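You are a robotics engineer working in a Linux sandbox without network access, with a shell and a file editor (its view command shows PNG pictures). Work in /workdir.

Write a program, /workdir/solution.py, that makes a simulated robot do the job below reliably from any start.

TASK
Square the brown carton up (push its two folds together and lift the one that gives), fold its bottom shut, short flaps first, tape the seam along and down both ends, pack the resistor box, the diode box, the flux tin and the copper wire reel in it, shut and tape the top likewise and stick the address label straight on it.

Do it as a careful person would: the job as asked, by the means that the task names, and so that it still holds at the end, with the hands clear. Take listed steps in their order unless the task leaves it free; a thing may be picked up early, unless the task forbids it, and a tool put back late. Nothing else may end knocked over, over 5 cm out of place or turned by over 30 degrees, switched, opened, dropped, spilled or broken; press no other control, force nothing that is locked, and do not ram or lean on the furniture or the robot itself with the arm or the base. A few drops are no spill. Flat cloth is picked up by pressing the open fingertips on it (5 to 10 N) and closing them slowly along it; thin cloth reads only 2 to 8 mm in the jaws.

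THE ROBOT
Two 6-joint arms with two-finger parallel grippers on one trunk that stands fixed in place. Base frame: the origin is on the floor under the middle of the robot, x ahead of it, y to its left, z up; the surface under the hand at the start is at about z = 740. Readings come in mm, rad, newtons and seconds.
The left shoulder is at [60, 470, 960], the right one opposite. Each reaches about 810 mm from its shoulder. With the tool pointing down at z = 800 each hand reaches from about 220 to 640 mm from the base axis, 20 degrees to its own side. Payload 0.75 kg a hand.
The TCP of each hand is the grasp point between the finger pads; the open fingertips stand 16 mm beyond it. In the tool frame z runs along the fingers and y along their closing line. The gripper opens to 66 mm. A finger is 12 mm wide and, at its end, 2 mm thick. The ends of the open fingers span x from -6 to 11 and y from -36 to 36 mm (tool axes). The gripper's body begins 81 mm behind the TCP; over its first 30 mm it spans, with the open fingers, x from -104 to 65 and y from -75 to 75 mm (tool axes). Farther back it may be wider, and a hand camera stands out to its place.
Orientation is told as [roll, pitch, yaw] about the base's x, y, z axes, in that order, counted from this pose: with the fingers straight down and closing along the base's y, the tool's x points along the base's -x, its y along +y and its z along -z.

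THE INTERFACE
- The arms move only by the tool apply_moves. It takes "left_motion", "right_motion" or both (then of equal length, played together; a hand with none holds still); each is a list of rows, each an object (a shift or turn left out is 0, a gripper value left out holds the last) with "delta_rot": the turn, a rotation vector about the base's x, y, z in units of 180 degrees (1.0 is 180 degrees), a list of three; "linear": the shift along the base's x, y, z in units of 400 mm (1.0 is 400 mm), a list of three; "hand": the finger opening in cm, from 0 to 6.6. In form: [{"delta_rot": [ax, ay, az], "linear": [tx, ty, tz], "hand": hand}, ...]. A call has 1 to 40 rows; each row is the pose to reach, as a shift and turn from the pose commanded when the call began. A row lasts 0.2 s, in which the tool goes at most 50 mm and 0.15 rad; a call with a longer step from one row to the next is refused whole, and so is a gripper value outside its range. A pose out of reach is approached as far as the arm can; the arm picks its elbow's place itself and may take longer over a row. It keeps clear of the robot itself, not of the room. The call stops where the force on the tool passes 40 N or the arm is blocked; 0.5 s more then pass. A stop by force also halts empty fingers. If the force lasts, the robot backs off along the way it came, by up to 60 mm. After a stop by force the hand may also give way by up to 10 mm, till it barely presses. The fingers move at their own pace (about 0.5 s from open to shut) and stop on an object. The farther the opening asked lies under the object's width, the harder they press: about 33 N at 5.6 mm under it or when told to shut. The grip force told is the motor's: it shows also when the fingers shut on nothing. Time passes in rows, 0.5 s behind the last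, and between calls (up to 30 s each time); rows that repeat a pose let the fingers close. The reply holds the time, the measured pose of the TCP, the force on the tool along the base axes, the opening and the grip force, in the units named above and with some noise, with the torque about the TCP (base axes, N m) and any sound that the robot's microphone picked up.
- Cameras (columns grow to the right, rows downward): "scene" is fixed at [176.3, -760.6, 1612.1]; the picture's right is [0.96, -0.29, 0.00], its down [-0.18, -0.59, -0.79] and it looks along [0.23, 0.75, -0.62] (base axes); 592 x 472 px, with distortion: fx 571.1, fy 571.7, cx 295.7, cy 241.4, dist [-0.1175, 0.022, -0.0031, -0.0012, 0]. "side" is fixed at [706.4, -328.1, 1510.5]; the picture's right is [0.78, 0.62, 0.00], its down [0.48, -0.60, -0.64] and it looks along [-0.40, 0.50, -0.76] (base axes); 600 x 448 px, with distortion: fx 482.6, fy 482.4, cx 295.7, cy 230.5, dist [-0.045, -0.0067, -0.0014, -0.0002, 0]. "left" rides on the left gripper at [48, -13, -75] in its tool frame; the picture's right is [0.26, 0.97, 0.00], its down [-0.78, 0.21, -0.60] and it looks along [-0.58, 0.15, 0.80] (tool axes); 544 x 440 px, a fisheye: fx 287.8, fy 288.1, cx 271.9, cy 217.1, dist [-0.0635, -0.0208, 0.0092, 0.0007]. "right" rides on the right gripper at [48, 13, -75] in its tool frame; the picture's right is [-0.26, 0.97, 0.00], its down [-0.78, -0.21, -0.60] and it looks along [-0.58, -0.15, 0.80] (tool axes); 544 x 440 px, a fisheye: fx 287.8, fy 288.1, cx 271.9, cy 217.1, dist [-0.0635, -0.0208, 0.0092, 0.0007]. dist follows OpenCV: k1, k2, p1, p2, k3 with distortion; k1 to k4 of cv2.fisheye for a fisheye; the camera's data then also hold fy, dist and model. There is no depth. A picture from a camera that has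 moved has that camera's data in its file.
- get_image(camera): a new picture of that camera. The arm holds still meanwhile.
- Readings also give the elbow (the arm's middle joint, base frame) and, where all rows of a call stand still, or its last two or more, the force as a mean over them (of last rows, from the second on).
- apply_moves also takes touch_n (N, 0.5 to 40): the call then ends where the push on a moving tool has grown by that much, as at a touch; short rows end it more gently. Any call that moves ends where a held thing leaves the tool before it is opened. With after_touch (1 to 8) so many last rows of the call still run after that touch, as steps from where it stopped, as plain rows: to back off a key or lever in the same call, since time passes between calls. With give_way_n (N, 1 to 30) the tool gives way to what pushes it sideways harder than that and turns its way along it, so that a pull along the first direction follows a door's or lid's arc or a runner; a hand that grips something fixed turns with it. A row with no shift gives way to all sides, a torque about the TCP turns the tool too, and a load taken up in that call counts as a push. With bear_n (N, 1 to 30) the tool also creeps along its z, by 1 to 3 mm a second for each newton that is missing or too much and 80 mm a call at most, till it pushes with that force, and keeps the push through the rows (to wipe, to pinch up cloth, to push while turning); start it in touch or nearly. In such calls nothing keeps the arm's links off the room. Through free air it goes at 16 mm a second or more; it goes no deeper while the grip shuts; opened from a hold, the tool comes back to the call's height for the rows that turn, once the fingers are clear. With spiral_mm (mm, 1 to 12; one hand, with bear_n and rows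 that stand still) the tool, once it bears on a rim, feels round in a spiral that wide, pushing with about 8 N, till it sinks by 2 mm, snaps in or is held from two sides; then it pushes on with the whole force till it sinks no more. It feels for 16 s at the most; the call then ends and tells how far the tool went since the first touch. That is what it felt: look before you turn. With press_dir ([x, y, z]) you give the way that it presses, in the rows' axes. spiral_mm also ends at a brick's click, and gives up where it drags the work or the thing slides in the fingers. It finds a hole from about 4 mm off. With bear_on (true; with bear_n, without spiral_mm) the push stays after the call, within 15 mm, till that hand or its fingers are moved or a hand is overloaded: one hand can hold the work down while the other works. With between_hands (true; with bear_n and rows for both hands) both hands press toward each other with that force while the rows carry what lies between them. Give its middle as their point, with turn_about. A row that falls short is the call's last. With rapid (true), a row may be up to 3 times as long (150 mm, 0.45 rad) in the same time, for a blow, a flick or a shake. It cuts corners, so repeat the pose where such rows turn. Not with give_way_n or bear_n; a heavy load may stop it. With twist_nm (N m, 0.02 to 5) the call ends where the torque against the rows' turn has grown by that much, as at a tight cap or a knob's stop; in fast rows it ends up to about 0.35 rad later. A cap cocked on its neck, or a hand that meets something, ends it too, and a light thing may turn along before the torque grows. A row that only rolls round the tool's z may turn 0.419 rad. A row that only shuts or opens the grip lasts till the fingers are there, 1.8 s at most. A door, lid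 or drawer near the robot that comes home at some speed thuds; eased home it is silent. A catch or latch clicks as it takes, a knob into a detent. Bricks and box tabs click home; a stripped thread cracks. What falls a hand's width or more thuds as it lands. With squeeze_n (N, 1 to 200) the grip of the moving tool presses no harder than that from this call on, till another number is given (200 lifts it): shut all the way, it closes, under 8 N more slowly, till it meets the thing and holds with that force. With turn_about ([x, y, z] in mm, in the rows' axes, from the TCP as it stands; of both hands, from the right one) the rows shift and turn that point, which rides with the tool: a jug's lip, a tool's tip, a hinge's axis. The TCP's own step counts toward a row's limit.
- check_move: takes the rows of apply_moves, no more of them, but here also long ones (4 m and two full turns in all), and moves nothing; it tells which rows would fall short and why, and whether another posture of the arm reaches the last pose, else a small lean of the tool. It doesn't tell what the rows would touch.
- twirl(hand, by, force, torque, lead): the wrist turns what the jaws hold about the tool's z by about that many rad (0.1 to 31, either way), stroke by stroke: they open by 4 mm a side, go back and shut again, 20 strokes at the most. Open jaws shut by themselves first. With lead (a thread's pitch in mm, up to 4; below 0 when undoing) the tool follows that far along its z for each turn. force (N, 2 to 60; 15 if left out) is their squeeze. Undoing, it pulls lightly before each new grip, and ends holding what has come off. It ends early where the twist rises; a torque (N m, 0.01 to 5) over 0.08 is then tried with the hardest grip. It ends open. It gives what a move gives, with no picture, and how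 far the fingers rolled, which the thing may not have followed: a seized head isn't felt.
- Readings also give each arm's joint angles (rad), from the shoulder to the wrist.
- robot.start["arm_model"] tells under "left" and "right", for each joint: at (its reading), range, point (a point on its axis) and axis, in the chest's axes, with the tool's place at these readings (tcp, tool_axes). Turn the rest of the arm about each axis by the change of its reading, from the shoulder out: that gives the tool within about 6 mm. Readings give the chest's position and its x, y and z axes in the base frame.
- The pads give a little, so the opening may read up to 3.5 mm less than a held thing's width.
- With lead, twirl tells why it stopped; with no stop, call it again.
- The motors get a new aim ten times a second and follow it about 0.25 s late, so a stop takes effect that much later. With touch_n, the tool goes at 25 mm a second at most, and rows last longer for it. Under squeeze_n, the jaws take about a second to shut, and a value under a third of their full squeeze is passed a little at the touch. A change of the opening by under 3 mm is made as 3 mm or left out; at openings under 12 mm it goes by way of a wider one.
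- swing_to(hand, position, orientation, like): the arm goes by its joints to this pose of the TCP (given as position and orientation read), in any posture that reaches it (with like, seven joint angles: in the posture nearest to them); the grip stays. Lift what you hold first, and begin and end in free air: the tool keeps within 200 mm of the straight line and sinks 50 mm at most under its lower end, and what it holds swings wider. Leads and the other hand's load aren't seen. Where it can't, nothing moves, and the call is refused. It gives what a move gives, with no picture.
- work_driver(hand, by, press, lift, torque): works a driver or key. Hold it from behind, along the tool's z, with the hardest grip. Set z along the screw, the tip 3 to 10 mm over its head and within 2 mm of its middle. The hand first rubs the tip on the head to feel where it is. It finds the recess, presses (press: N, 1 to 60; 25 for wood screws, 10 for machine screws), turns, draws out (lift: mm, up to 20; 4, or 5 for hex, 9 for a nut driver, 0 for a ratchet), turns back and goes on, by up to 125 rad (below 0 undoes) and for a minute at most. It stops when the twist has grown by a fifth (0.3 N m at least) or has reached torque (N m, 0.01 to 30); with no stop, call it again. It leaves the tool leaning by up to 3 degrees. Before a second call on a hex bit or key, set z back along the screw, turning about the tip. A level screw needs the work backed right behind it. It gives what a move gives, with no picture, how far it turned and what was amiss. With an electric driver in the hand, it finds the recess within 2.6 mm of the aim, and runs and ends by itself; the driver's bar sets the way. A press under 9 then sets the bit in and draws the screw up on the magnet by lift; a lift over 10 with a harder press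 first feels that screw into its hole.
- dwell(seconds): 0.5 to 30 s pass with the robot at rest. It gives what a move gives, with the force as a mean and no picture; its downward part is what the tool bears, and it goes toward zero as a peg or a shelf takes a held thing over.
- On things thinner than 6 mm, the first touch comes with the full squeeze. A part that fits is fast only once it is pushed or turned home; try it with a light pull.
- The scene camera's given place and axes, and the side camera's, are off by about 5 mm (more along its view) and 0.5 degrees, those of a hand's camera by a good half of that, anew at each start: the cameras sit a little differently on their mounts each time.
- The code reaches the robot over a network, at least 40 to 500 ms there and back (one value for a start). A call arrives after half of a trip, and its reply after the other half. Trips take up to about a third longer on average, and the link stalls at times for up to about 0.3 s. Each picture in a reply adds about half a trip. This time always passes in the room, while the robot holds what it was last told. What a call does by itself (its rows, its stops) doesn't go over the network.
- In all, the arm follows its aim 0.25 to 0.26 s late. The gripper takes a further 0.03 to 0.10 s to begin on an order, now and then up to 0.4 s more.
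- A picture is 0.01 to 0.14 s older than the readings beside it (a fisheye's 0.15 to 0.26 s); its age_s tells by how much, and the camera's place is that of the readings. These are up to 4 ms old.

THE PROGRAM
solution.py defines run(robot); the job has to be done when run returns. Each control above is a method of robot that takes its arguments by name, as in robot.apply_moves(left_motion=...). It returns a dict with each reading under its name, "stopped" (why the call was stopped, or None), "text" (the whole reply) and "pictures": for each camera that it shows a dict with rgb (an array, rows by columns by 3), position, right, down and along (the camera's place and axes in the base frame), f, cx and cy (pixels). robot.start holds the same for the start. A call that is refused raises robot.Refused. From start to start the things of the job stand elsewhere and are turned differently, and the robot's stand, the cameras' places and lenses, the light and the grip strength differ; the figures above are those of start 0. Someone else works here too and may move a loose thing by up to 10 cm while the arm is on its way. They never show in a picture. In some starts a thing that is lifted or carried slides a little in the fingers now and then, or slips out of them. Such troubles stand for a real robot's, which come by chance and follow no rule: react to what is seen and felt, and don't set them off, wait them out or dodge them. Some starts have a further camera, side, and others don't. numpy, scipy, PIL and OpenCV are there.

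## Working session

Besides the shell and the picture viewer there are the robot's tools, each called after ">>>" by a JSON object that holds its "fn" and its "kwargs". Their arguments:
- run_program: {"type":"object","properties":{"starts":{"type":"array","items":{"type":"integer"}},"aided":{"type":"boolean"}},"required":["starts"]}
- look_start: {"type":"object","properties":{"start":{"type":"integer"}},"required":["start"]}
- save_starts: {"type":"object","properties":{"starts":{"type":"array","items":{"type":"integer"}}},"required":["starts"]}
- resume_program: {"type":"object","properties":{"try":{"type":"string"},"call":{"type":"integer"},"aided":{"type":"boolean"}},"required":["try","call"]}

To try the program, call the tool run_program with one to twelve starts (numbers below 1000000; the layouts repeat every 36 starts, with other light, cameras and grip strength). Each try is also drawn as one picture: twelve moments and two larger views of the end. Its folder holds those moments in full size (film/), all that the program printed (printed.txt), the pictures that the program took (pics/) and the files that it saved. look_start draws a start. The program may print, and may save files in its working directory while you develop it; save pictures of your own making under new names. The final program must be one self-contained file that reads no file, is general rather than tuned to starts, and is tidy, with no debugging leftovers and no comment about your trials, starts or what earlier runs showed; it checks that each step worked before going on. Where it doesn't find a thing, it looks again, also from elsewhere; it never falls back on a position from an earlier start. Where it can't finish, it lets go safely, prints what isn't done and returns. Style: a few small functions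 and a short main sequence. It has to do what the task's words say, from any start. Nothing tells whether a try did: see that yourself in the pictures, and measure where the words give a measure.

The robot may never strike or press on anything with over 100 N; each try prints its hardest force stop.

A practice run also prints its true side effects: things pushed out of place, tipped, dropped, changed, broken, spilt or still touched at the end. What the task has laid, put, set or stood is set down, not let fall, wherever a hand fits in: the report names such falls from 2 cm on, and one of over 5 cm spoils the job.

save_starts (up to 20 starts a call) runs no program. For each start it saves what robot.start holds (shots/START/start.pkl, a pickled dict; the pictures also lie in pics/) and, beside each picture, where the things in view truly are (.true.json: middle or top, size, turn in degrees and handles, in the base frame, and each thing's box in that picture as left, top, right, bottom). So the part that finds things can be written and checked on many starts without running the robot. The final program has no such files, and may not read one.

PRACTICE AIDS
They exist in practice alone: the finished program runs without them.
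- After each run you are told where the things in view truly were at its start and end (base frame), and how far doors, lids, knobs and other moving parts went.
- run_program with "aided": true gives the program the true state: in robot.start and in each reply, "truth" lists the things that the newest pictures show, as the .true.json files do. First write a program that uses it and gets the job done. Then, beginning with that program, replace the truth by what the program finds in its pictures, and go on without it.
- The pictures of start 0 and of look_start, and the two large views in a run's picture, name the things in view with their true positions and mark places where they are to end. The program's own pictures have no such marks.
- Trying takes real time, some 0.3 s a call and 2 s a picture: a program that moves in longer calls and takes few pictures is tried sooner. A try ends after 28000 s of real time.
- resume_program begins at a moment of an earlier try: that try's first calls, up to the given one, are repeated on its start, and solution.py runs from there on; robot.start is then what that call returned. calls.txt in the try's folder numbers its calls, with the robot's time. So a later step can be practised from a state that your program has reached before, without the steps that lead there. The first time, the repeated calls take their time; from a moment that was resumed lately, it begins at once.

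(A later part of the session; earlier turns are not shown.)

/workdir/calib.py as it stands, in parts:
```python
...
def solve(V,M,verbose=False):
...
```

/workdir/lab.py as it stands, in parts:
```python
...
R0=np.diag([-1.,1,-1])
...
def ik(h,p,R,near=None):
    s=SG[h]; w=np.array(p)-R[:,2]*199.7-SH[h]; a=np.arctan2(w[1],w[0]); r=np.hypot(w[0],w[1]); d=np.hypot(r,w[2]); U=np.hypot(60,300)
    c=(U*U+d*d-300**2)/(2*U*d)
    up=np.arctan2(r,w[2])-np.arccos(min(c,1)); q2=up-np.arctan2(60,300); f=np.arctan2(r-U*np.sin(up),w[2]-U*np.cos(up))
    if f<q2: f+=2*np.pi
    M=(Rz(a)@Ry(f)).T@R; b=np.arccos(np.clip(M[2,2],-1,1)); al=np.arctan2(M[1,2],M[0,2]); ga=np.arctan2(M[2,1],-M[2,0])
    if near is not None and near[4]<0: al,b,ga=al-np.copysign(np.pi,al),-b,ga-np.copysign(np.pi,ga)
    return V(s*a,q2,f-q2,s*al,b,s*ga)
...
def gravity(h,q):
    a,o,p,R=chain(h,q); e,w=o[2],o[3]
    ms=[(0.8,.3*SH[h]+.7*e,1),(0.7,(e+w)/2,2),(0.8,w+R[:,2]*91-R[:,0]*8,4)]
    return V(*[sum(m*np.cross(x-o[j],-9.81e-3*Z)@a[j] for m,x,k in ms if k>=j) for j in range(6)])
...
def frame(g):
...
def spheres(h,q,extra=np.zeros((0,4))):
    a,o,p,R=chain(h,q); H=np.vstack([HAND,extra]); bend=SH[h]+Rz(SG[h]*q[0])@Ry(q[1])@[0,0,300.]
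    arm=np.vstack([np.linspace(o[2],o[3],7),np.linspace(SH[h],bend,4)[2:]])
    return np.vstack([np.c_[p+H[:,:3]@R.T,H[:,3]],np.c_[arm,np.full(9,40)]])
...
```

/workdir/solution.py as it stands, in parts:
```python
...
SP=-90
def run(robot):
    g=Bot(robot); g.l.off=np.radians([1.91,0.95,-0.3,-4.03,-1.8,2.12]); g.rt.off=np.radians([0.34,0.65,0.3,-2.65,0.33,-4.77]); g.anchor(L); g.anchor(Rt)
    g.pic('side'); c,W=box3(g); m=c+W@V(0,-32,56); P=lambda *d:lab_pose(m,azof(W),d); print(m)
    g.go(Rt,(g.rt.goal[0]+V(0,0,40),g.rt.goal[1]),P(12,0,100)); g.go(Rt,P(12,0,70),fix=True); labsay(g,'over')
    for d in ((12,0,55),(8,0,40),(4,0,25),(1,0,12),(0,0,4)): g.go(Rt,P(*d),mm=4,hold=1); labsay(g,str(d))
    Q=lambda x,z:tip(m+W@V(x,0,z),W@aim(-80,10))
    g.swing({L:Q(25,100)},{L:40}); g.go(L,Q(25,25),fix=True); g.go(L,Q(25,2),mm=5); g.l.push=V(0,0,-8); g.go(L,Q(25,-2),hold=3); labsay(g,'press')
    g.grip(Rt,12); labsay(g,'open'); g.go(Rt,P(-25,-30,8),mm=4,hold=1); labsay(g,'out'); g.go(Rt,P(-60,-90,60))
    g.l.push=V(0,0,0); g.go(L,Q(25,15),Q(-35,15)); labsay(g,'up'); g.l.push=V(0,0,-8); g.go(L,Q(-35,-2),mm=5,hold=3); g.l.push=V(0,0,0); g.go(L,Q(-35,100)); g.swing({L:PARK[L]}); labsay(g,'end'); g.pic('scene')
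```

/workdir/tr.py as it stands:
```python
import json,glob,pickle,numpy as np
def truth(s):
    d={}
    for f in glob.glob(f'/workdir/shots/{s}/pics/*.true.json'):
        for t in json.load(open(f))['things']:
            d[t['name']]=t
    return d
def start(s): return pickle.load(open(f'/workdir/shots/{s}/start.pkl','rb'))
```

View /workdir/v/a.png

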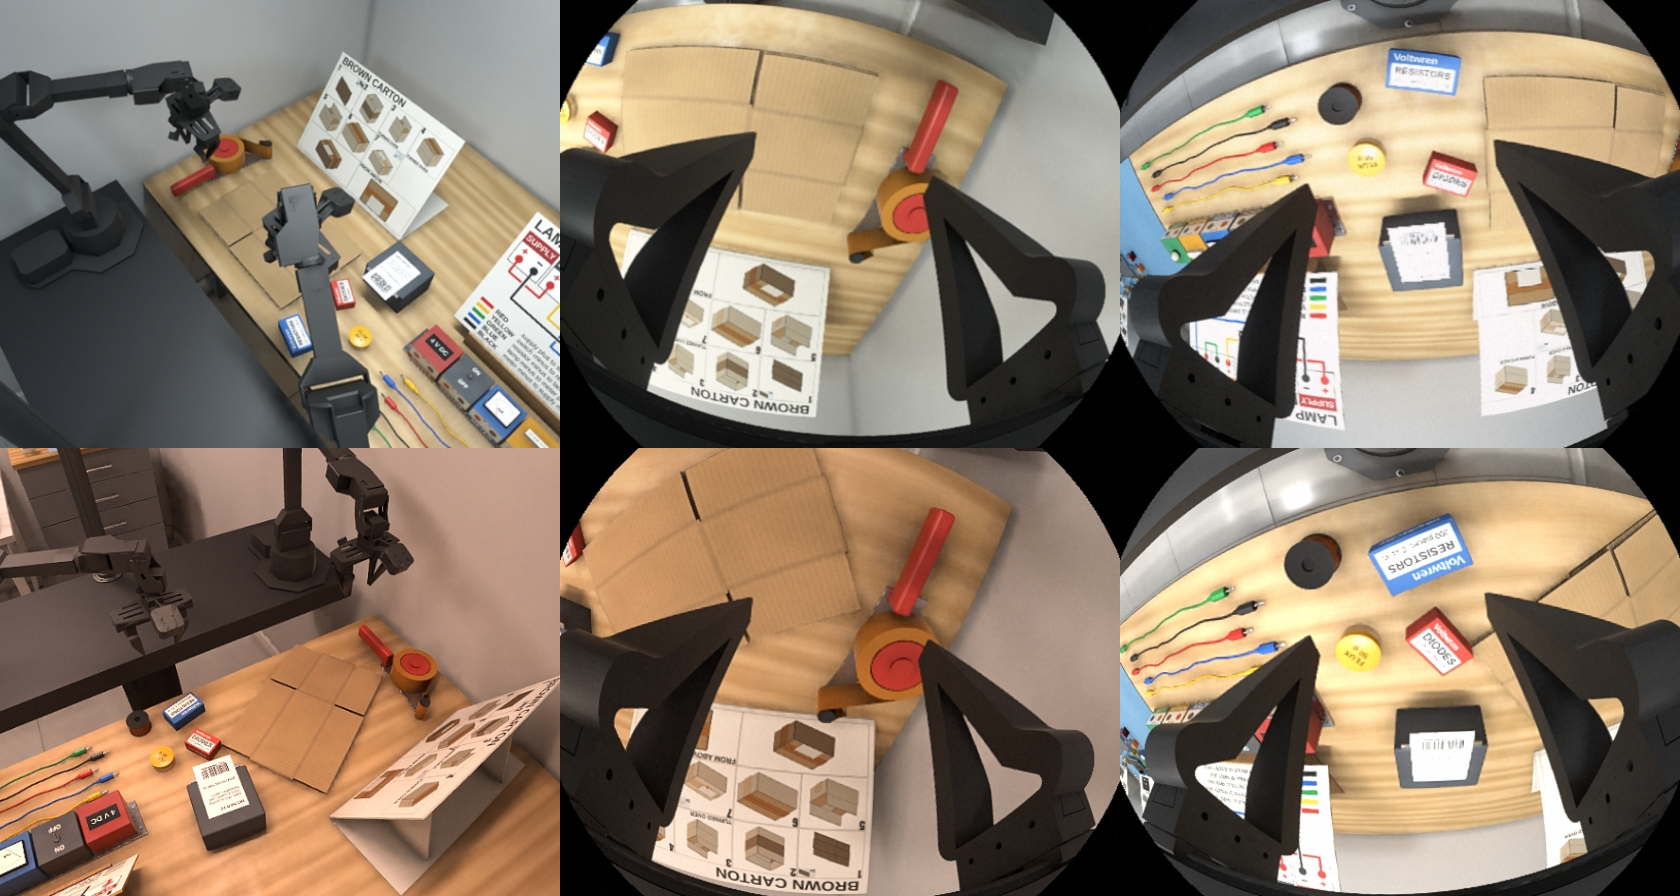

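```bash
mkdir -p /workdir/src && cd /workdir/src && cat > p1_core.py <<'EOF'
"""Square up, pack, tape and label a carton with two arms and their hand cameras.

Lengths are in mm, forces in N, joint angles in rad and all other angles in degrees.
A pose is a pair (position of the TCP, rotation matrix of the tool) in the base frame.
"""
import itertools

import cv2
import numpy as np
from scipy.spatial.transform import Rotation

HANDS = LEFT, RIGHT = 'left', 'right'
X, Y, Z = np.eye(3)
TABLE = 740.0
DOWN = np.diag([-1.0, 1.0, -1.0])
TIP = np.array([0.0, 0.0, 16.0])
OPEN = 66


class Setback(Exception):
    """A move was stopped or a check failed; the step may be tried again."""


class Unfinished(Exception):
    """A step has failed for good."""


# ---------------------------------------------------------------- geometry

def vec(*values):
    return np.array(values, float)


def norm(v):
    return np.linalg.norm(v, axis=-1)


def sin(angle):
    return np.sin(np.radians(angle))


def cos(angle):
    return np.cos(np.radians(angle))


def turn(axis, angle):
    return cv2.Rodrigues(axis * np.radians(angle))[0]


def turn_between(a, b):
    return Rotation.from_matrix(b @ a.T).as_rotvec()


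def aim(heading, tilt, spin=0):
    """The tool leaning from straight down toward a heading, then spun about its fingers."""
    return turn(Z, heading) @ turn(Y, -tilt) @ DOWN @ turn(Z, spin)


def at(point, R, local=TIP):
    """The pose that puts a point of the tool, by default its tip, on a point of the room."""
    return vec(*point) - R @ local, R


def raised(pose, dz):
    return pose[0] + dz * Z, pose[1]


def blend(a, b, t):
    return a[0] + (b[0] - a[0]) * t, cv2.Rodrigues(turn_between(a[1], b[1]) * t)[0] @ a[1]


def steps_between(a, b, mm, rad):
    return int(np.ceil(max(1, norm(b[0] - a[0]) / mm, norm(turn_between(a[1], b[1])) / rad)))


class Place:
    """The frame of a thing on the table: its middle, its heading and its shape values."""

    def __init__(self, p, yaw, **shape):
        self.p, self.yaw, self.R, self.shape = vec(*p), yaw, turn(Z, yaw), shape

    def point(self, x, y, z):
        return self.p + self.R @ (x, y, z)

    def pose(self, point, R, local=TIP):
        return at(self.point(*point), self.R @ R, local)

    def local(self, point):
        return (point - self.p) @ self.R

    def shifted(self, x=0, y=0, z=0, **shape):
        return Place(self.point(x, y, z), self.yaw, **{**self.shape, **shape})


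# ---------------------------------------------------------------- the arms' model

SIDE = {LEFT: 1, RIGHT: -1}
SHOULDER = {LEFT: vec(60, 470, 960), RIGHT: vec(60, -470, 960)}
UPPER_ARM, FOREARM, WRIST_TO_TCP = vec(60, 0, 300), 300.0, 199.7
LOW = vec(-3.054, -1.815, 0.035, -3.054, -1.833, -3.054)
HIGH = vec(3.054, 1.222, 3.107, 3.054, 2.199, 3.054)
# How far each joint sags per N m of weight, and how far friction makes it trail.
SAG = vec(0, 3.6, 1.5, 12, 8, 0) / 1000
TRAIL, TRAIL_PER_NM = vec(2.4, 5, 5, 3, 3.5, 2) / 1000, vec(0, 2, 1.3, 0, 0, 0) / 1000
STIFFNESS = vec(130, 260, 260, 60, 60, 30)
# Balls (x, y, z, radius) that cover the gripper's body and cameras, in the tool frame.
BODY = np.array([(-8, y, -91, 22) for y in (-60, -30, 0, 30, 60)]
                + [(x, y, -91, 16) for x in (-25, 12) for y in (-62, 62)]
                + [(55, 0, -85, 24), (30, 0, -95, 20), (-95, 0, -118, 32), (-55, 0, -118, 18),
                   (0, 0, -130, 35), (0, 0, -165, 35)], float)
FINGER = np.array([(3, 2, 12, 5), (3, 5, -5, 9), (0, 9, -28, 15), (0, 11, -55, 24)], float)


def chain(hand, q):
    """Joint axes, points on them, and the pose, for joint angles q."""
    deg = np.degrees(q) * vec(-SIDE[hand], 1, 1, -SIDE[hand], 1, -SIDE[hand])
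    frames = list(itertools.accumulate(map(turn, (Z, Y, Y, Z, Y, Z), deg), np.matmul))
    axes = [F[:, 1] if k in (1, 2, 4) else -SIDE[hand] * F[:, 2] for k, F in enumerate(frames)]
    elbow = SHOULDER[hand] + frames[1] @ UPPER_ARM
    wrist = elbow + frames[2][:, 2] * FOREARM
    points = [SHOULDER[hand]] * 2 + [elbow] + [wrist] * 3
    return np.array(axes), np.array(points), wrist + frames[5][:, 2] * WRIST_TO_TCP, frames[5]


def forward(hand, q):
    return chain(hand, q)[2:]


def inverse(hand, pose, bend=1):
    """Joint angles for a pose, with the wrist bent the way that the sign of bend tells."""
    w = pose[0] - pose[1][:, 2] * WRIST_TO_TCP - SHOULDER[hand]
    heading, out, upper = np.arctan2(w[1], w[0]), norm(w[:2]), norm(UPPER_ARM)
    inner = (upper ** 2 + w @ w - FOREARM ** 2) / (2 * upper * norm(w))
    lean = np.arctan2(out, w[2]) - np.arccos(min(inner, 1))
    q2 = lean - np.arctan2(UPPER_ARM[0], UPPER_ARM[2])
    q3 = (np.arctan2(out - upper * np.sin(lean), w[2] - upper * np.cos(lean)) - q2) % (2 * np.pi)
    M = (turn(Z, np.degrees(heading)) @ turn(Y, np.degrees(q2 + q3))).T @ pose[1]
    b, s = np.copysign(1, bend), -SIDE[hand]
    return vec(s * heading, q2, q3, s * np.arctan2(b * M[1, 2], b * M[0, 2]),
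               b * np.arccos(np.clip(M[2, 2], -1, 1)), s * np.arctan2(b * M[2, 1], -b * M[2, 0]))


def leeway(q):
    """How far joint angles are from their limits, a straight elbow and a straight wrist."""
    return min((q - LOW).min(), (HIGH - q).min(), q[2] - 0.3, abs(q[4]) - 0.15)


def weight_torques(hand, q):
    axes, points, _, R = chain(hand, q)
    elbow, wrist = points[2:4]
    masses = ((0.8, 0.3 * points[0] + 0.7 * elbow, 1), (0.7, (elbow + wrist) / 2, 2),
              (0.8, wrist + R @ (-8, 0, 91), 4))
    return sum(-9.81e-3 * kg * np.cross(axes, centre - points)[:, 2] * (np.arange(6) <= last)
               for kg, centre, last in masses)


def hand_balls(pose, width=OPEN):
    finger = FINGER + (0, width / 2, 0, 0)
    balls = np.vstack([BODY, finger, finger * (1, -1, 1, 1)])
    return np.c_[pose[0] + balls[:, :3] @ pose[1].T, balls[:, 3]]


def arm_balls(hand, q):
    axes, points, p, R = chain(hand, q)
    upper = points[2] - points[0]
    corner = points[0] + 0.96 * upper - 0.19 * np.cross(axes[1], upper)
    links = np.vstack([np.linspace(points[3], points[2], 7), corner, (corner + points[0]) / 2])
    return np.vstack([hand_balls((p, R)), np.c_[links, np.full(len(links), 40)]])


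# ---------------------------------------------------------------- free paths

# Blocks (middle, axes, half sizes) to travel clear of: all that lies on the table or on the
# robot's plate, the wall on the left, the leaning cards, the robot's rear frame and bases.
ROOM = [(vec(400, 0, 700), np.eye(3), vec(900, 900, 135)),
        (vec(0, 740, 900), np.eye(3), vec(900, 100, 900)),
        (vec(760, 0, 800), turn(Y, 20), vec(100, 900, 280)),
        (vec(-215, 0, 900), np.eye(3), vec(100, 300, 900))]
BASES = [(p - 55 * Z, np.eye(3), vec(70, 70, 90)) for p in SHOULDER.values()]


def clearance(balls, blocks):
    return min((norm(np.maximum(abs((balls[:, :3] - p) @ R) - half, 0)) - balls[:, 3]).min()
               for p, R, half in blocks)


def joint_path(knots, step):
    return np.vstack([np.linspace(a, b, int(abs(b - a).max() / step) + 2)[1:]
                      for a, b in zip(knots, knots[1:])])


def route(hand, start, goal, blocks, other):
    """Knots in joint space from start to goal that avoid the blocks and the other arm's balls."""
    def room(q):
        balls = arm_balls(hand, q)
        apart = norm(balls[:, None, :3] - other[:, :3]) - balls[:, None, 3] - other[:, 3]
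        return min(clearance(balls, blocks), clearance(balls[:-2], BASES), apart.min(),
                   20 + 200 * leeway(q))

    def cost(knots):
        return sum(max(0, min(25, *(r - 3 + 40 * abs(q - e).max() for e, r in ends)) - room(q)) ** 2
                   for q in joint_path(knots, 0.1))

    ends, rng = [(start, room(start)), (goal, room(goal))], np.random.default_rng(0)
    best = np.linspace(start, goal, 5)
    lowest = cost(best)
    for _ in range(300):
        if lowest < 10:
            break
        trial = best.copy()
        trial[1:4] += np.outer(rng.integers(0, 2, 3), rng.normal(0, rng.choice((0.05, 0.15, 0.3)), 6))
        price = cost(trial)
        if price < lowest:
            best, lowest = trial, price
    return best


# ---------------------------------------------------------------- moving the arms

class Arm:
    """One arm. Its goals are true poses; what it is told makes up for offsets, sag and friction."""

    def __init__(self, rig, hand):
        self.rig, self.hand = rig, hand
        self.offsets, self.mount = np.zeros(6), np.zeros(6)
        self.heading, self.learned = np.zeros(6), np.zeros((2, 6))
        self.push, self.lever, self.weight = np.zeros(3), TIP, 0
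        self.goal, self.q, self.told = self.pose(), self.joints(), self.reading()

    def read(self, name):
        return self.rig.last[f'{self.hand}_{name}']

    def reading(self):
        return vec(*self.read('position')), Rotation.from_euler('xyz', self.read('orientation')).as_matrix() @ DOWN

    def joints(self):
        return np.delete(self.read('joint angles'), 2)

    def width(self):
        return self.read('gripper_width')

    def pose(self):
        (p, R), q = self.reading(), self.joints()
        (p0, R0), (p1, R1) = forward(self.hand, q), forward(self.hand, q + self.offsets)
        return p + p1 - p0, R1 @ R0.T @ R

    def tip(self, local=TIP):
        p, R = self.pose()
        return p + R @ local

    def error(self):
        """The way to the goal: mm, and rad as mm on a lever of 200."""
        p, R = self.pose()
        return np.r_[self.goal[0] - p, 200 * turn_between(R, self.goal[1])]

    def order(self, pose):
        """Take a pose as the goal and work out what the motors have to be told for it."""
        q = inverse(self.hand, pose, self.q[4])
        self.heading = np.clip(self.heading + (q - self.q) / 0.004, -1, 1)
        self.learned *= np.exp(-abs(q - self.q).max())
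        self.q, self.goal, load = q, pose, weight_torques(self.hand, q)
        axes, points, p, R = chain(self.hand, q)
        work = (np.cross(axes, p + R @ self.lever - points) @ self.push
                + np.cross(axes, p + R @ TIP - points)[:, 2] * self.weight)
        lead = (work / 1000 / STIFFNESS - SAG * load + self.heading * (TRAIL + TRAIL_PER_NM * abs(load))
                + (self.learned[0] * (1 - self.heading) + self.learned[1] * (1 + self.heading)) / 2)
        p1, R1 = forward(self.hand, q - self.offsets + lead)
        return pose[0] + p1 - p, R1 @ R.T @ pose[1]

    def learn(self):
        """Move the edges of each joint's friction band by the error that is left."""
        axes, points, p, _ = chain(self.hand, self.q)
        J = np.vstack([np.cross(axes, p - points).T, 200 * axes.T])
        miss = J.T @ np.linalg.solve(J @ J.T + 400 * np.eye(6), self.error())
        for j in np.flatnonzero(abs(miss) > 0.0015):
            edge, before = int(miss[j] > 0), self.heading[j]
            self.heading[j] = np.sign(miss[j])
            if before * self.heading[j] > 0.5:
                self.learned[edge, j] += miss[j]
            else:
                self.learned[edge, j] += miss[j] / 2
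                self.learned[1 - edge, j] += miss[j] * abs(before)
        self.learned = np.clip(self.learned, -0.04, 0.04)

    def swing(self, pose, bend):
        """Go by the joints, which also makes the commanded pose known."""
        self.q, self.heading = inverse(self.hand, pose, bend), np.zeros(6)
        p, R = self.order(pose)
        self.rig.call('swing_to', hand=self.hand, position=list(p), like=list(np.insert(self.q, 2, 0)),
                      orientation=list(Rotation.from_matrix(R @ DOWN).as_euler('xyz')))
        self.told = p, R

    def anchor(self):
        """Stop pushing and take the place where the hand stands as its goal."""
        self.push = np.zeros(3)
        try:
            self.swing(self.pose(), self.joints()[4])
        except Setback:
            self.told = self.reading()

    def go(self, *poses, push=None, exact=False, **options):
        if push is not None:
            self.push = vec(*push)
        self.rig.move({self.hand: poses}, **options)
        if exact:
            self.rig.settle(self.hand)

    def shift(self, x=0, y=0, z=0, **options):
        self.go((self.goal[0] + (x, y, z), self.goal[1]), **options)

    def grip(self, width, hold=2):
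        self.go(self.goal, width=width, hold=hold)

    def travel(self, pose, width=None):
        """Go through free air, round the room, the carton and the other arm."""
        other, = (arm for arm in self.rig.arms.values() if arm is not self)
        knots = route(self.hand, self.q, inverse(self.hand, pose, self.q[4]), ROOM + self.rig.blocks,
                      arm_balls(other.hand, other.q))
        self.go(*[forward(self.hand, q) for q in joint_path(knots, 0.13)], width=width, mm=46, rad=0.14)


class Rig:
    """Both arms, the newest readings and what is known of the things on the table."""

    def __init__(self, robot):
        self.robot, self.last = robot, dict(robot.start)
        self.arms = {hand: Arm(self, hand) for hand in HANDS}
        self.left, self.right = self.arms.values()
        self.blocks, self.blind, self.known, self.sounds = [], {}, {}, ''

    def call(self, name, **arguments):
        try:
            self.last.update(getattr(self.robot, name)(**arguments))
        except self.robot.Refused as refusal:
            raise Setback(f'{name} was refused: {refusal}') from None
        self.sounds += ''.join(line for line in self.last['text'].split('\n') if 'heard' in line)

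    def wait(self, seconds):
        self.call('dwell', seconds=seconds)

    def move(self, paths, width=None, mm=30, rad=0.11, hold=0):
        """Lead hands through their lists of poses together, at mm and rad a row."""
        arms = [self.arms[hand] for hand in paths]
        rows = [[arm.told for arm in arms]]
        for goals in zip(*paths.values()):
            legs = [(arm.goal, goal) for arm, goal in zip(arms, goals)]
            count = max(steps_between(*leg, mm, rad) for leg in legs)
            for i in range(1, count + 1):
                jumps = list(zip(rows[-1], [arm.order(blend(*leg, i / count)) for arm, leg in zip(arms, legs)]))
                parts = max(steps_between(*jump, 48, 0.145) for jump in jumps)
                rows += [[blend(*jump, k / parts) for jump in jumps] for k in range(1, parts + 1)]
        rows = rows[1:] + rows[-1:] * hold
        for i in range(0, len(rows), 40):
            self.send(arms, rows[i:i + 40], width if isinstance(width, dict) else dict.fromkeys(paths, width))

    def send(self, arms, rows, widths):
        motions = {}
        for arm, poses in zip(arms, zip(*rows)):
            jaws = {} if widths[arm.hand] is None else {'hand': widths[arm.hand] / 10}
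            motions[f'{arm.hand}_motion'] = [
                dict(linear=list((p - arm.told[0]) / 400), **jaws,
                     delta_rot=list(turn_between(arm.told[1], R) / np.pi)) for p, R in poses]
            arm.told = poses[-1]
        try:
            self.call('apply_moves', **motions)
            if self.last['stopped'] or 'out of reach' in self.last['text']:
                raise Setback(self.last['stopped'] or 'a pose was out of reach')
        except Setback:
            for arm in self.arms.values():
                arm.anchor()
            raise

    def both(self, *pairs, exact=False, **options):
        """Move both hands through pairs of poses, each given as {hand: pose}."""
        self.move({hand: [pair[hand] for pair in pairs] for hand in pairs[0]}, **options)
        if exact:
            self.settle(*pairs[0])

    def settle(self, *hands):
        """Work off what friction has left of the way, in free air."""
        for _ in range(4):
            errors = {hand: self.arms[hand].error() for hand in hands}
            off = [hand for hand, e in errors.items() if norm(e[:3]) > 1.5 or norm(e[3:]) > 2.4]
            if not off:
                return
            for hand in off:
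                self.arms[hand].learn()
            self.move({hand: [self.arms[hand].goal] for hand in off}, hold=1)
EOF
cd /workdir && cat > t6.py <<'EOF'
import lab, time
exec(open('src/p1_core.py').read())
rng=np.random.default_rng(0); e=0
for h in HANDS:
    for k in range(50):
        q=rng.uniform([-1.5,-1,.5,-3,-1.8,-3],[1.5,1.1,2.6,3,2,3]); a=lab.chain(h,q); b=chain(h,q)
        e=max(e,*[abs(x-y).max() for x,y in zip(a,b)],abs(lab.gravity(h,q)-weight_torques(h,q)).max(),abs(lab.ik(h,*b[2:],q)-inverse(h,b[2:],q[4])).max())
        s1=lab.spheres(h,q)[-1]; s2=arm_balls(h,q)[-2]
print(e,s1,s2)
t=time.time(); [arm_balls(h,q) for _ in range(1000)]; print(time.time()-t)
from tr import *
for s in range(36):
    st=start(s); print(s,*[np.round(st[h+'_position']).astype(int) for h in HANDS],np.round(st['right_joint angles'],1),np.round(st['right_orientation'],1),'side' in st['pictures'],end=' | ' if s%2==0 else '\n')
EOF
python3 t6.py
```

```text
3.410605131648481e-13 [  64.06 -466.1  1259.95   40.  ] [  64.48 -465.69 1259.34   40.  ]
0.10340070724487305
0 [ 311  397 1029] [ 289  -26 1052] [1.1 0.6 0.  0.8 0.  1.8 1.1] [-0.  0.  0.] True | 1 [ 331  389 1057] [ 401 -585  938] [-0.3  0.1  0.   1.9  0.   1.2 -0.3] [ 0.  0. -0.] True
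2 [358 454 980] [ 289  -15 1004] [1.1 0.6 0.  0.9 0.  1.7 1.1] [-0.  0.  0.] True | 3 [ 376  301 1038] [ 394 -606  941] [-0.4  0.1  0.   1.8  0.   1.2 -0.4] [0. 0. 0.] True
4 [ 323  326 1057] [ 290    3 1050] [1.1 0.8 0.  0.4 0.  2.  1.1] [-0.  0.  0.] True | 5 [377 425 996] [289  14 949] [1.1 0.7 0.  0.9 0.  1.6 1.1] [-0.  0.  0.] True
6 [435 367 995] [ 290   10 1042] [1.1 0.8 0.  0.3 0.  2.  1.1] [-0.  0.  0.] True | 7 [338 344 978] [ 290   -1 1038] [1.1 0.7 0.  0.6 0.  1.9 1.1] [-0.  0.  0.] True
8 [ 381  363 1040] [290  -8 999] [1.1 0.6 0.  0.9 0.  1.7 1.1] [-0.  0.  0.] True | 9 [ 379  408 1020] [ 399 -596  968] [-0.4  0.1  0.   1.8  0.   1.3 -0.4] [ 0.  0. -0.] True
10 [ 317  365 1052] [ 290    1 1059] [1.1 0.8 0.  0.3 0.  2.  1.1] [-0.  0.  0.] True | 11 [ 346  346 1040] [289  11 949] [1.1 0.7 0.  0.9 0.  1.6 1.1] [-0.  0.  0.] True
12 [324 491 980] [ 409 -561  933] [-0.3  0.1  0.   1.9 -0.   1.2 -0.3] [0. 0. 0.] True | 13 [ 312  387 1034] [ 290    4 1053] [1.1 0.8 0.  0.3 0.  2.1 1.1] [-0.  0.  0.] True
14 [ 307  402 1043] [354   4 981] [1.  0.9 0.  0.4 0.  1.9 1. ] [-0.  0.  0.] True | 15 [ 360  416 1045] [289 -10 949] [1.1 0.6 0.  1.1 0.  1.5 1.1] [-0.  0.  0.] True
16 [ 299  359 1064] [ 289    4 1006] [1.1 0.7 0.  0.7 0.  1.7 1.1] [-0.  0.  0.] True | 17 [ 444  382 1027] [ 395 -608  993] [-0.4  0.1  0.   1.7  0.   1.4 -0.4] [0. 0. 0.] True
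18 [ 383  328 1026] [ 290  -11 1042] [1.1 0.6 0.  0.7 0.  1.8 1.1] [-0.  0.  0.] True | 19 [ 308  338 1063] [352 -30 996] [1.  0.7 0.  0.8 0.  1.7 1. ] [-0.  0.  0.] True
20 [ 368  438 1036] [287  31 948] [1.1 0.8 0.  0.7 0.  1.6 1.1] [-0.  0.  0.] True | 21 [ 310  358 1047] [ 398 -601  974] [-0.4  0.1  0.   1.8 -0.   1.3 -0.4] [0. 0. 0.] True
22 [ 343  394 1024] [289  16 948] [1.1 0.7 0.  0.9 0.  1.6 1.1] [-0.  0.  0.] True | 23 [ 434  398 1020] [353  10 976] [1.  1.  0.  0.3 0.  1.9 1. ] [-0.  0.  0.] True
24 [ 346  388 1047] [ 406 -573  938] [-0.3  0.1  0.   1.9  0.   1.2 -0.3] [ 0.  0. -0.] True | 25 [380 436 996] [288  12 949] [1.1 0.7 0.  0.9 0.  1.6 1.1] [-0.  0.  0.] True
26 [ 315  394 1015] [354 -12 975] [1.  0.8 0.  0.7 0.  1.7 1. ] [-0.  0.  0.] True | 27 [367 334 972] [290   4 989] [1.1 0.7 0.  0.8 0.  1.7 1.1] [-0.  0.  0.] True
28 [ 404  365 1065] [ 351  -45 1036] [1.  0.6 0.  0.7 0.  1.8 1. ] [-0.  0.  0.] True | 29 [ 373  448 1004] [ 405 -574  938] [-0.3  0.1  0.   1.9  0.   1.2 -0.3] [0. 0. 0.] True
30 [ 317  367 1005] [ 289  -25 1062] [1.1 0.6 0.  0.7 0.  1.9 1.1] [-0.  0.  0.] True | 31 [ 321  450 1039] [286  45 948] [ 1.2  0.9  0.   0.6 -0.   1.7  1.2] [-0.  0.  0.] True
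32 [ 327  476 1036] [ 409 -563  959] [-0.3  0.1  0.   1.8 -0.   1.3 -0.3] [0. 0. 0.] True | 33 [366 465 999] [ 405 -585 1035] [-0.3  0.   0.   1.6  0.   1.5 -0.3] [0. 0. 0.] True
34 [ 382  375 1076] [289  10 982] [1.1 0.7 0.  0.8 0.  1.7 1.1] [-0.  0.  0.] True | 35 [ 366  442 1053] [354  -4 971] [ 1.   0.8  0.   0.6 -0.   1.7  1. ] [-0.  0.  0.] True
```

```bash
cd /workdir/src && cat > p2_camera.py <<'EOF'


# ---------------------------------------------------------------- the hand cameras

class View:
    """A picture of a hand's camera, with the place that it was truly taken from."""

    def __init__(self, hand, q, picture):
        self.hand, self.q, self.rgb = hand, q, picture['rgb']
        self.focal, self.centre = vec(picture['f'], picture['fy']), vec(picture['cx'], picture['cy'])
        self.lens = vec(*picture['dist'])
        axes = Rotation.from_matrix(np.transpose([picture[k] for k in ('right', 'down', 'along')]))
        p, R = forward(hand, q)
        self.on_tool = R.T @ (picture['position'] - p), R.T @ axes.as_matrix()

    def correct(self, offsets, mount):
        p, R = forward(self.hand, self.q + offsets)
        self.p = p + R @ (self.on_tool[0] + mount[:3])
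        self.R = R @ cv2.Rodrigues(mount[3:])[0] @ self.on_tool[1]
        return self

    def pixels(self, points):
        c = (points - self.p) @ self.R
        out = np.hypot(c[..., 0], c[..., 1]) + 1e-9
        angle = np.minimum(np.arctan2(out, c[..., 2]), 1.4)
        bent = angle * np.polyval([*self.lens[::-1], 1], angle * angle)
        return c[..., :2] * (bent / out)[..., None] * self.focal + self.centre

    def rays(self, pixels):
        """Unit directions in the camera's axes."""
        flat = cv2.fisheye.undistortPoints(((pixels - self.centre) / self.focal)[None], np.eye(3), self.lens)[0]
        rays = np.c_[flat, np.ones(len(flat))]
        return rays / norm(rays)[:, None]


def photograph(arm):
    arm.rig.wait(0.5)
    arm.rig.call('get_image', camera=arm.hand)
    return View(arm.hand, arm.joints(), arm.rig.last['pictures'][arm.hand]).correct(arm.offsets, arm.mount)


def features(view):
    grey = cv2.cvtColor(view.rgb, cv2.COLOR_RGB2GRAY)
    keys, looks = cv2.SIFT_create(contrastThreshold=0.012).detectAndCompute(grey, None)
    uv, size = np.array([k.pt for k in keys]) - 0.25, np.array([k.size for k in keys])
    u, v = uv.round().astype(int).T
    good = (cv2.blur(grey, (5, 5))[v, u] > 0.3 * np.percentile(grey, 80)) & (size < 14)
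    good &= norm(uv - view.centre) < 262
    return uv[good], np.sqrt(looks / looks.sum(1, keepdims=True))[good], size[good]


def matches(views):
    """For each spot seen in two views: the views' numbers, its two rays and its weight."""
    found, rows = [features(view) for view in views], []
    for (i, (uv_i, looks_i, size_i)), (j, (uv_j, looks_j, size_j)) in itertools.combinations(enumerate(found), 2):
        unlike = 1 - looks_i @ looks_j.T
        best, (first, second) = unlike.argmin(1), np.sort(unlike, 1)[:, :2].T
        good = (unlike.argmin(0)[best] == np.arange(len(best))) & (first < 0.6 * second)
        a = np.flatnonzero(good & (norm(uv_i - uv_j[best]) > 4))
        if len(a):
            weight = 1 / (1 + len(a) / 60) / (1 + (size_i[a] ** 2 + size_j[best[a]] ** 2) / 64)
            rows.append((np.full(len(a), i), np.full(len(a), j), views[i].rays(uv_i[a]),
                         views[j].rays(uv_j[best[a]]), weight))
    return [np.concatenate(column) for column in zip(*rows)]


# How far off an arm's joints and its camera's place and axes are expected to be.
ERROR_SCALE = np.r_[np.radians([1.2, 1.2, 1.2, 3, 2, 4]), [2.5] * 3, [0.004] * 3]


def fit_errors(views):
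    """The errors of both arms that make the rays to each spot meet, and the share that do."""
    i, j, ray_i, ray_j, weight = matches(views)

    def misses(x):
        errors = dict(zip(HANDS, x.reshape(2, 12) * ERROR_SCALE))
        for view in views:
            view.correct(*np.split(errors[view.hand], 2))
        p, R = np.array([view.p for view in views]), np.array([view.R for view in views])
        a, b, base = np.einsum('nij,nj->ni', R[i], ray_i), np.einsum('nij,nj->ni', R[j], ray_j), p[j] - p[i]
        across, level = np.cross(base, a), (a * b).sum(1)
        depth = (base * (a - level[:, None] * b)).sum(1) / (1 - level ** 2 + 1e-9)
        return (across * b).sum(1) / np.hypot(norm(across), norm(np.cross(base, b))), depth

    x = np.zeros(24)
    for scale in np.r_[np.geomspace(0.06, 0.002, 10), [0.002] * 3]:
        miss, depth = misses(x)
        J = np.transpose([misses(x + 1e-3 * step)[0] - miss for step in np.eye(24)]) / 1e-3
        w = weight * (depth > 60) * (depth < 1200) * (scale / (scale ** 2 + miss ** 2)) ** 2
        x -= np.linalg.solve(J.T @ (J * w[:, None]) + np.eye(24), J.T @ (w * miss) + x)
    return x.reshape(2, 12) * ERROR_SCALE, (abs(misses(x)[0]) < 0.003).mean()
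EOF
cd /workdir && cat > t7.py <<'EOF'
exec(open('src/p1_core.py').read())
rng=np.random.default_rng(1); out={}
ROOM2=[(p+(15*Z if k==0 else 0),R,h) for k,(p,R,h) in enumerate(ROOM)]
for h in HANDS:
    C=[]
    while len(C)<1500:
        if h==LEFT: p=rng.uniform([240,40,880],[520,480,1150]); a=(rng.uniform(-130,50),rng.uniform(-10,75),rng.uniform(-110,110))
        else: p=rng.uniform([240,-200,880],[480,200,1100]); a=(rng.uniform(-10,110),rng.uniform(-10,75),rng.uniform(-110,110))
        p=np.round(p,-1); a=np.round(np.array(a)/5)*5; pose=(p,aim(*a)); q=inverse(h,pose)
        if leeway(q)<.2 or clearance(arm_balls(h,q),ROOM2)<20 or clearance(arm_balls(h,q)[:-2],BASES)<50: continue
        R=pose[1]; c=p+R@(48,0,-75); d=R@(-.33,0,.94)
        if d[2]>-.35: continue
        t=c+d*(750-c[2])/d[2]
        if not(330<t[0]<720 and -250<t[1]<430): continue
        C.append((q,p,a))
    Q=np.array([c[0] for c in C]); S=Q/Q.std(0); pick=[0]
    while len(pick)<19: pick.append(int(np.min(norm(S[:,None]-S[pick]),1).argmax()))
    todo=pick[1:]; order=[min(todo,key=lambda k:abs(Q[k,3])+abs(Q[k,5]))]; todo.remove(order[0])
    while todo: k=min(todo,key=lambda k:abs(Q[k]-Q[order[-1]]).max()); order.append(k); todo.remove(k)
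    out[h]=[tuple(int(x) for x in (*C[k][1],*C[k][2])) for k in order]
    for k in order: print(h,C[k][1],C[k][2],Q[k].round(1))
out[LEFT]=[(330,420,1050,0,0,0),(330,220,1050,-20,5,0)]+out[LEFT]; out[RIGHT]=[(300,-60,1020,20,5,0),(300,0,1050,60,25,0)]+out[RIGHT]
open('src/x1.py','w').write('VIEWS='+repr(out)+'''
def run(robot):
    import pickle,time
    g=Rig(robot); data=[]
    for a in g.arms.values(): a.anchor()
    for a,end in ((g.right,(vec(300,-330,1050),aim(0,0))),(g.left,None)):
        for v in VIEWS[a.hand]:
            try: a.travel((vec(*v[:3]),aim(*v[3:])))
            except Setback as e: print('SETBACK',a.hand,v,e); continue
            w=photograph(a); data.append((a.hand,w.q,g.last['pictures'][a.hand],v,g.last.get('truth')))
        if end: a.travel(end)
    t=time.time(); E,share=fit_errors([View(*d[:3]) for d in data]); print(np.degrees(E[:,:6]).round(2),E[:,6:9].round(1),share,time.time()-t,g.last['t'])
    pickle.dump(data,open('cal.pkl','wb'))
''')
EOF
python3 t7.py; cat src/p1_core.py src/p2_camera.py src/x1.py > solution.py
```

```text
left [520. 430. 990.] [-130.   35. -105.] [-0.1  0.7  0.9  0.5  2.  -0.4]
left [460.  40. 910.] [-80.  25.  55.] [ 0.7  0.6  1.2  0.3  1.  -1.8]
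left [510. 130. 930.] [-90.  -5.  60.] [ 0.7  0.9  0.5 -0.1  1.8 -2. ]
left [250.  50. 910.] [ 10.  50. -95.] [ 1.5  0.5  1.6 -0.9  1.3 -2.6]
left [390. 160. 910.] [ -25.   55. -100.] [ 0.9  0.1  2.3 -2.   0.4 -2.2]
left [ 320.   40. 1040.] [ 35.  55. 100.] [ 1.3  0.7  0.9 -0.9  1.9  0. ]
left [ 250.  190. 1100.] [15. 45. 75.] [ 1.4 -0.1  1.8 -0.8  1.6  0.4]
left [500.  90. 900.] [ -5.  40. -20.] [ 0.9  0.6  1.4 -0.7  0.7  1.6]
left [480. 220. 970.] [-130.    5.  100.] [0.5 0.5 1.2 0.1 1.5 2.8]
left [480. 200. 920.] [-90.  65. 105.] [0.2 0.5 1.8 1.3 1.1 2.3]
left [410. 250. 920.] [-45.  55. 100.] [ 0.4 -0.   2.4  2.2  0.4  2.1]
left [ 330.  440. 1010.] [-50.  55. 100.] [-0.5 -0.5  2.5  1.1  1.2  2.7]
left [270. 210. 920.] [-30.  40. -80.] [ 1.1 -0.2  2.5 -1.   0.4  2.8]
left [260. 110. 940.] [-75.  40. -35.] [ 1.  -0.1  2.2  0.7  0.4 -0.3]
left [300. 180. 910.] [ -95.   65. -110.] [ 0.4  0.2  2.4  1.6  1.  -0.6]
left [460. 450. 910.] [-90.  40. -10.] [-0.3  0.4  1.8  0.7  1.3 -2. ]
left [380. 460. 920.] [-30.  45.  50.] [-0.3 -0.2  2.6  1.2  0.6 -2.7]
left [ 280.  460. 1130.] [-15.  45. 110.] [-0.3 -0.9  2.2  0.4  1.2 -2.5]
right [440. -60. 900.] [  0. -10. -15.] [0.8 1.  0.5 0.1 1.8 0.5]
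right [260. 100. 910.] [ -0.  30. -70.] [ 1.4  0.9  0.6 -0.5  1.5  0.2]
right [ 310.  -70. 1080.] [   5.   20. -105.] [ 1.1  0.3  1.2 -0.3  1.5 -0.8]
right [370. 180. 920.] [  50.   55. -110.] [ 1.2  0.9  0.9 -0.6  0.5 -1.2]
right [380. -30. 970.] [ 40.  50. -90.] [ 1.   0.2  1.8 -0.8  0.4 -0.6]
right [ 250. -190. 1070.] [ 60.  50. -55.] [ 0.9 -0.6  2.3  0.2  0.6 -1.2]
right [ 460. -120. 1030.] [105.  65. 105.] [0.4 0.5 1.4 1.2 1.4 0. ]
right [250. 150. 920.] [85. 50. 65.] [1.2 0.6 1.4 0.6 0.4 0.4]
right [ 320. -160.  980.] [ 65.  70. 105.] [ 0.7 -0.1  2.5  2.3  0.6 -0.7]
right [ 470. -200. 1090.] [100.  15. -60.] [ 0.5  0.4  0.9  0.3  1.7 -2.3]
right [ 390. -100.  940.] [  85.   25. -105.] [ 0.7  0.3  1.6  0.4  0.9 -2.8]
right [450. 130. 930.] [  90.   55. -100.] [ 0.8  1.   0.6  0.8  0.9 -2.8]
right [280.  40. 920.] [  0.  70. 110.] [ 1.5  0.8  1.3 -1.3  1.3 -2.3]
right [ 260. -180. 1090.] [ 25.  20. 100.] [ 1.1 -0.2  1.7 -0.2  1.3  2.4]
right [ 410. -120.  910.] [-10.   0.  95.] [0.8 0.5 1.3 0.  1.3 2.6]
right [250. 190. 990.] [45. 60. 95.] [ 1.4  0.7  1.  -1.   0.7  2.9]
right [ 280. -180.  910.] [25. 50. 20.] [ 1.2 -0.1  2.5 -1.5  0.6  2.4]
right [ 410. -180.  930.] [ 75.  55. -85.] [0.4 0.2 2.1 1.4 0.7 2.8]
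```

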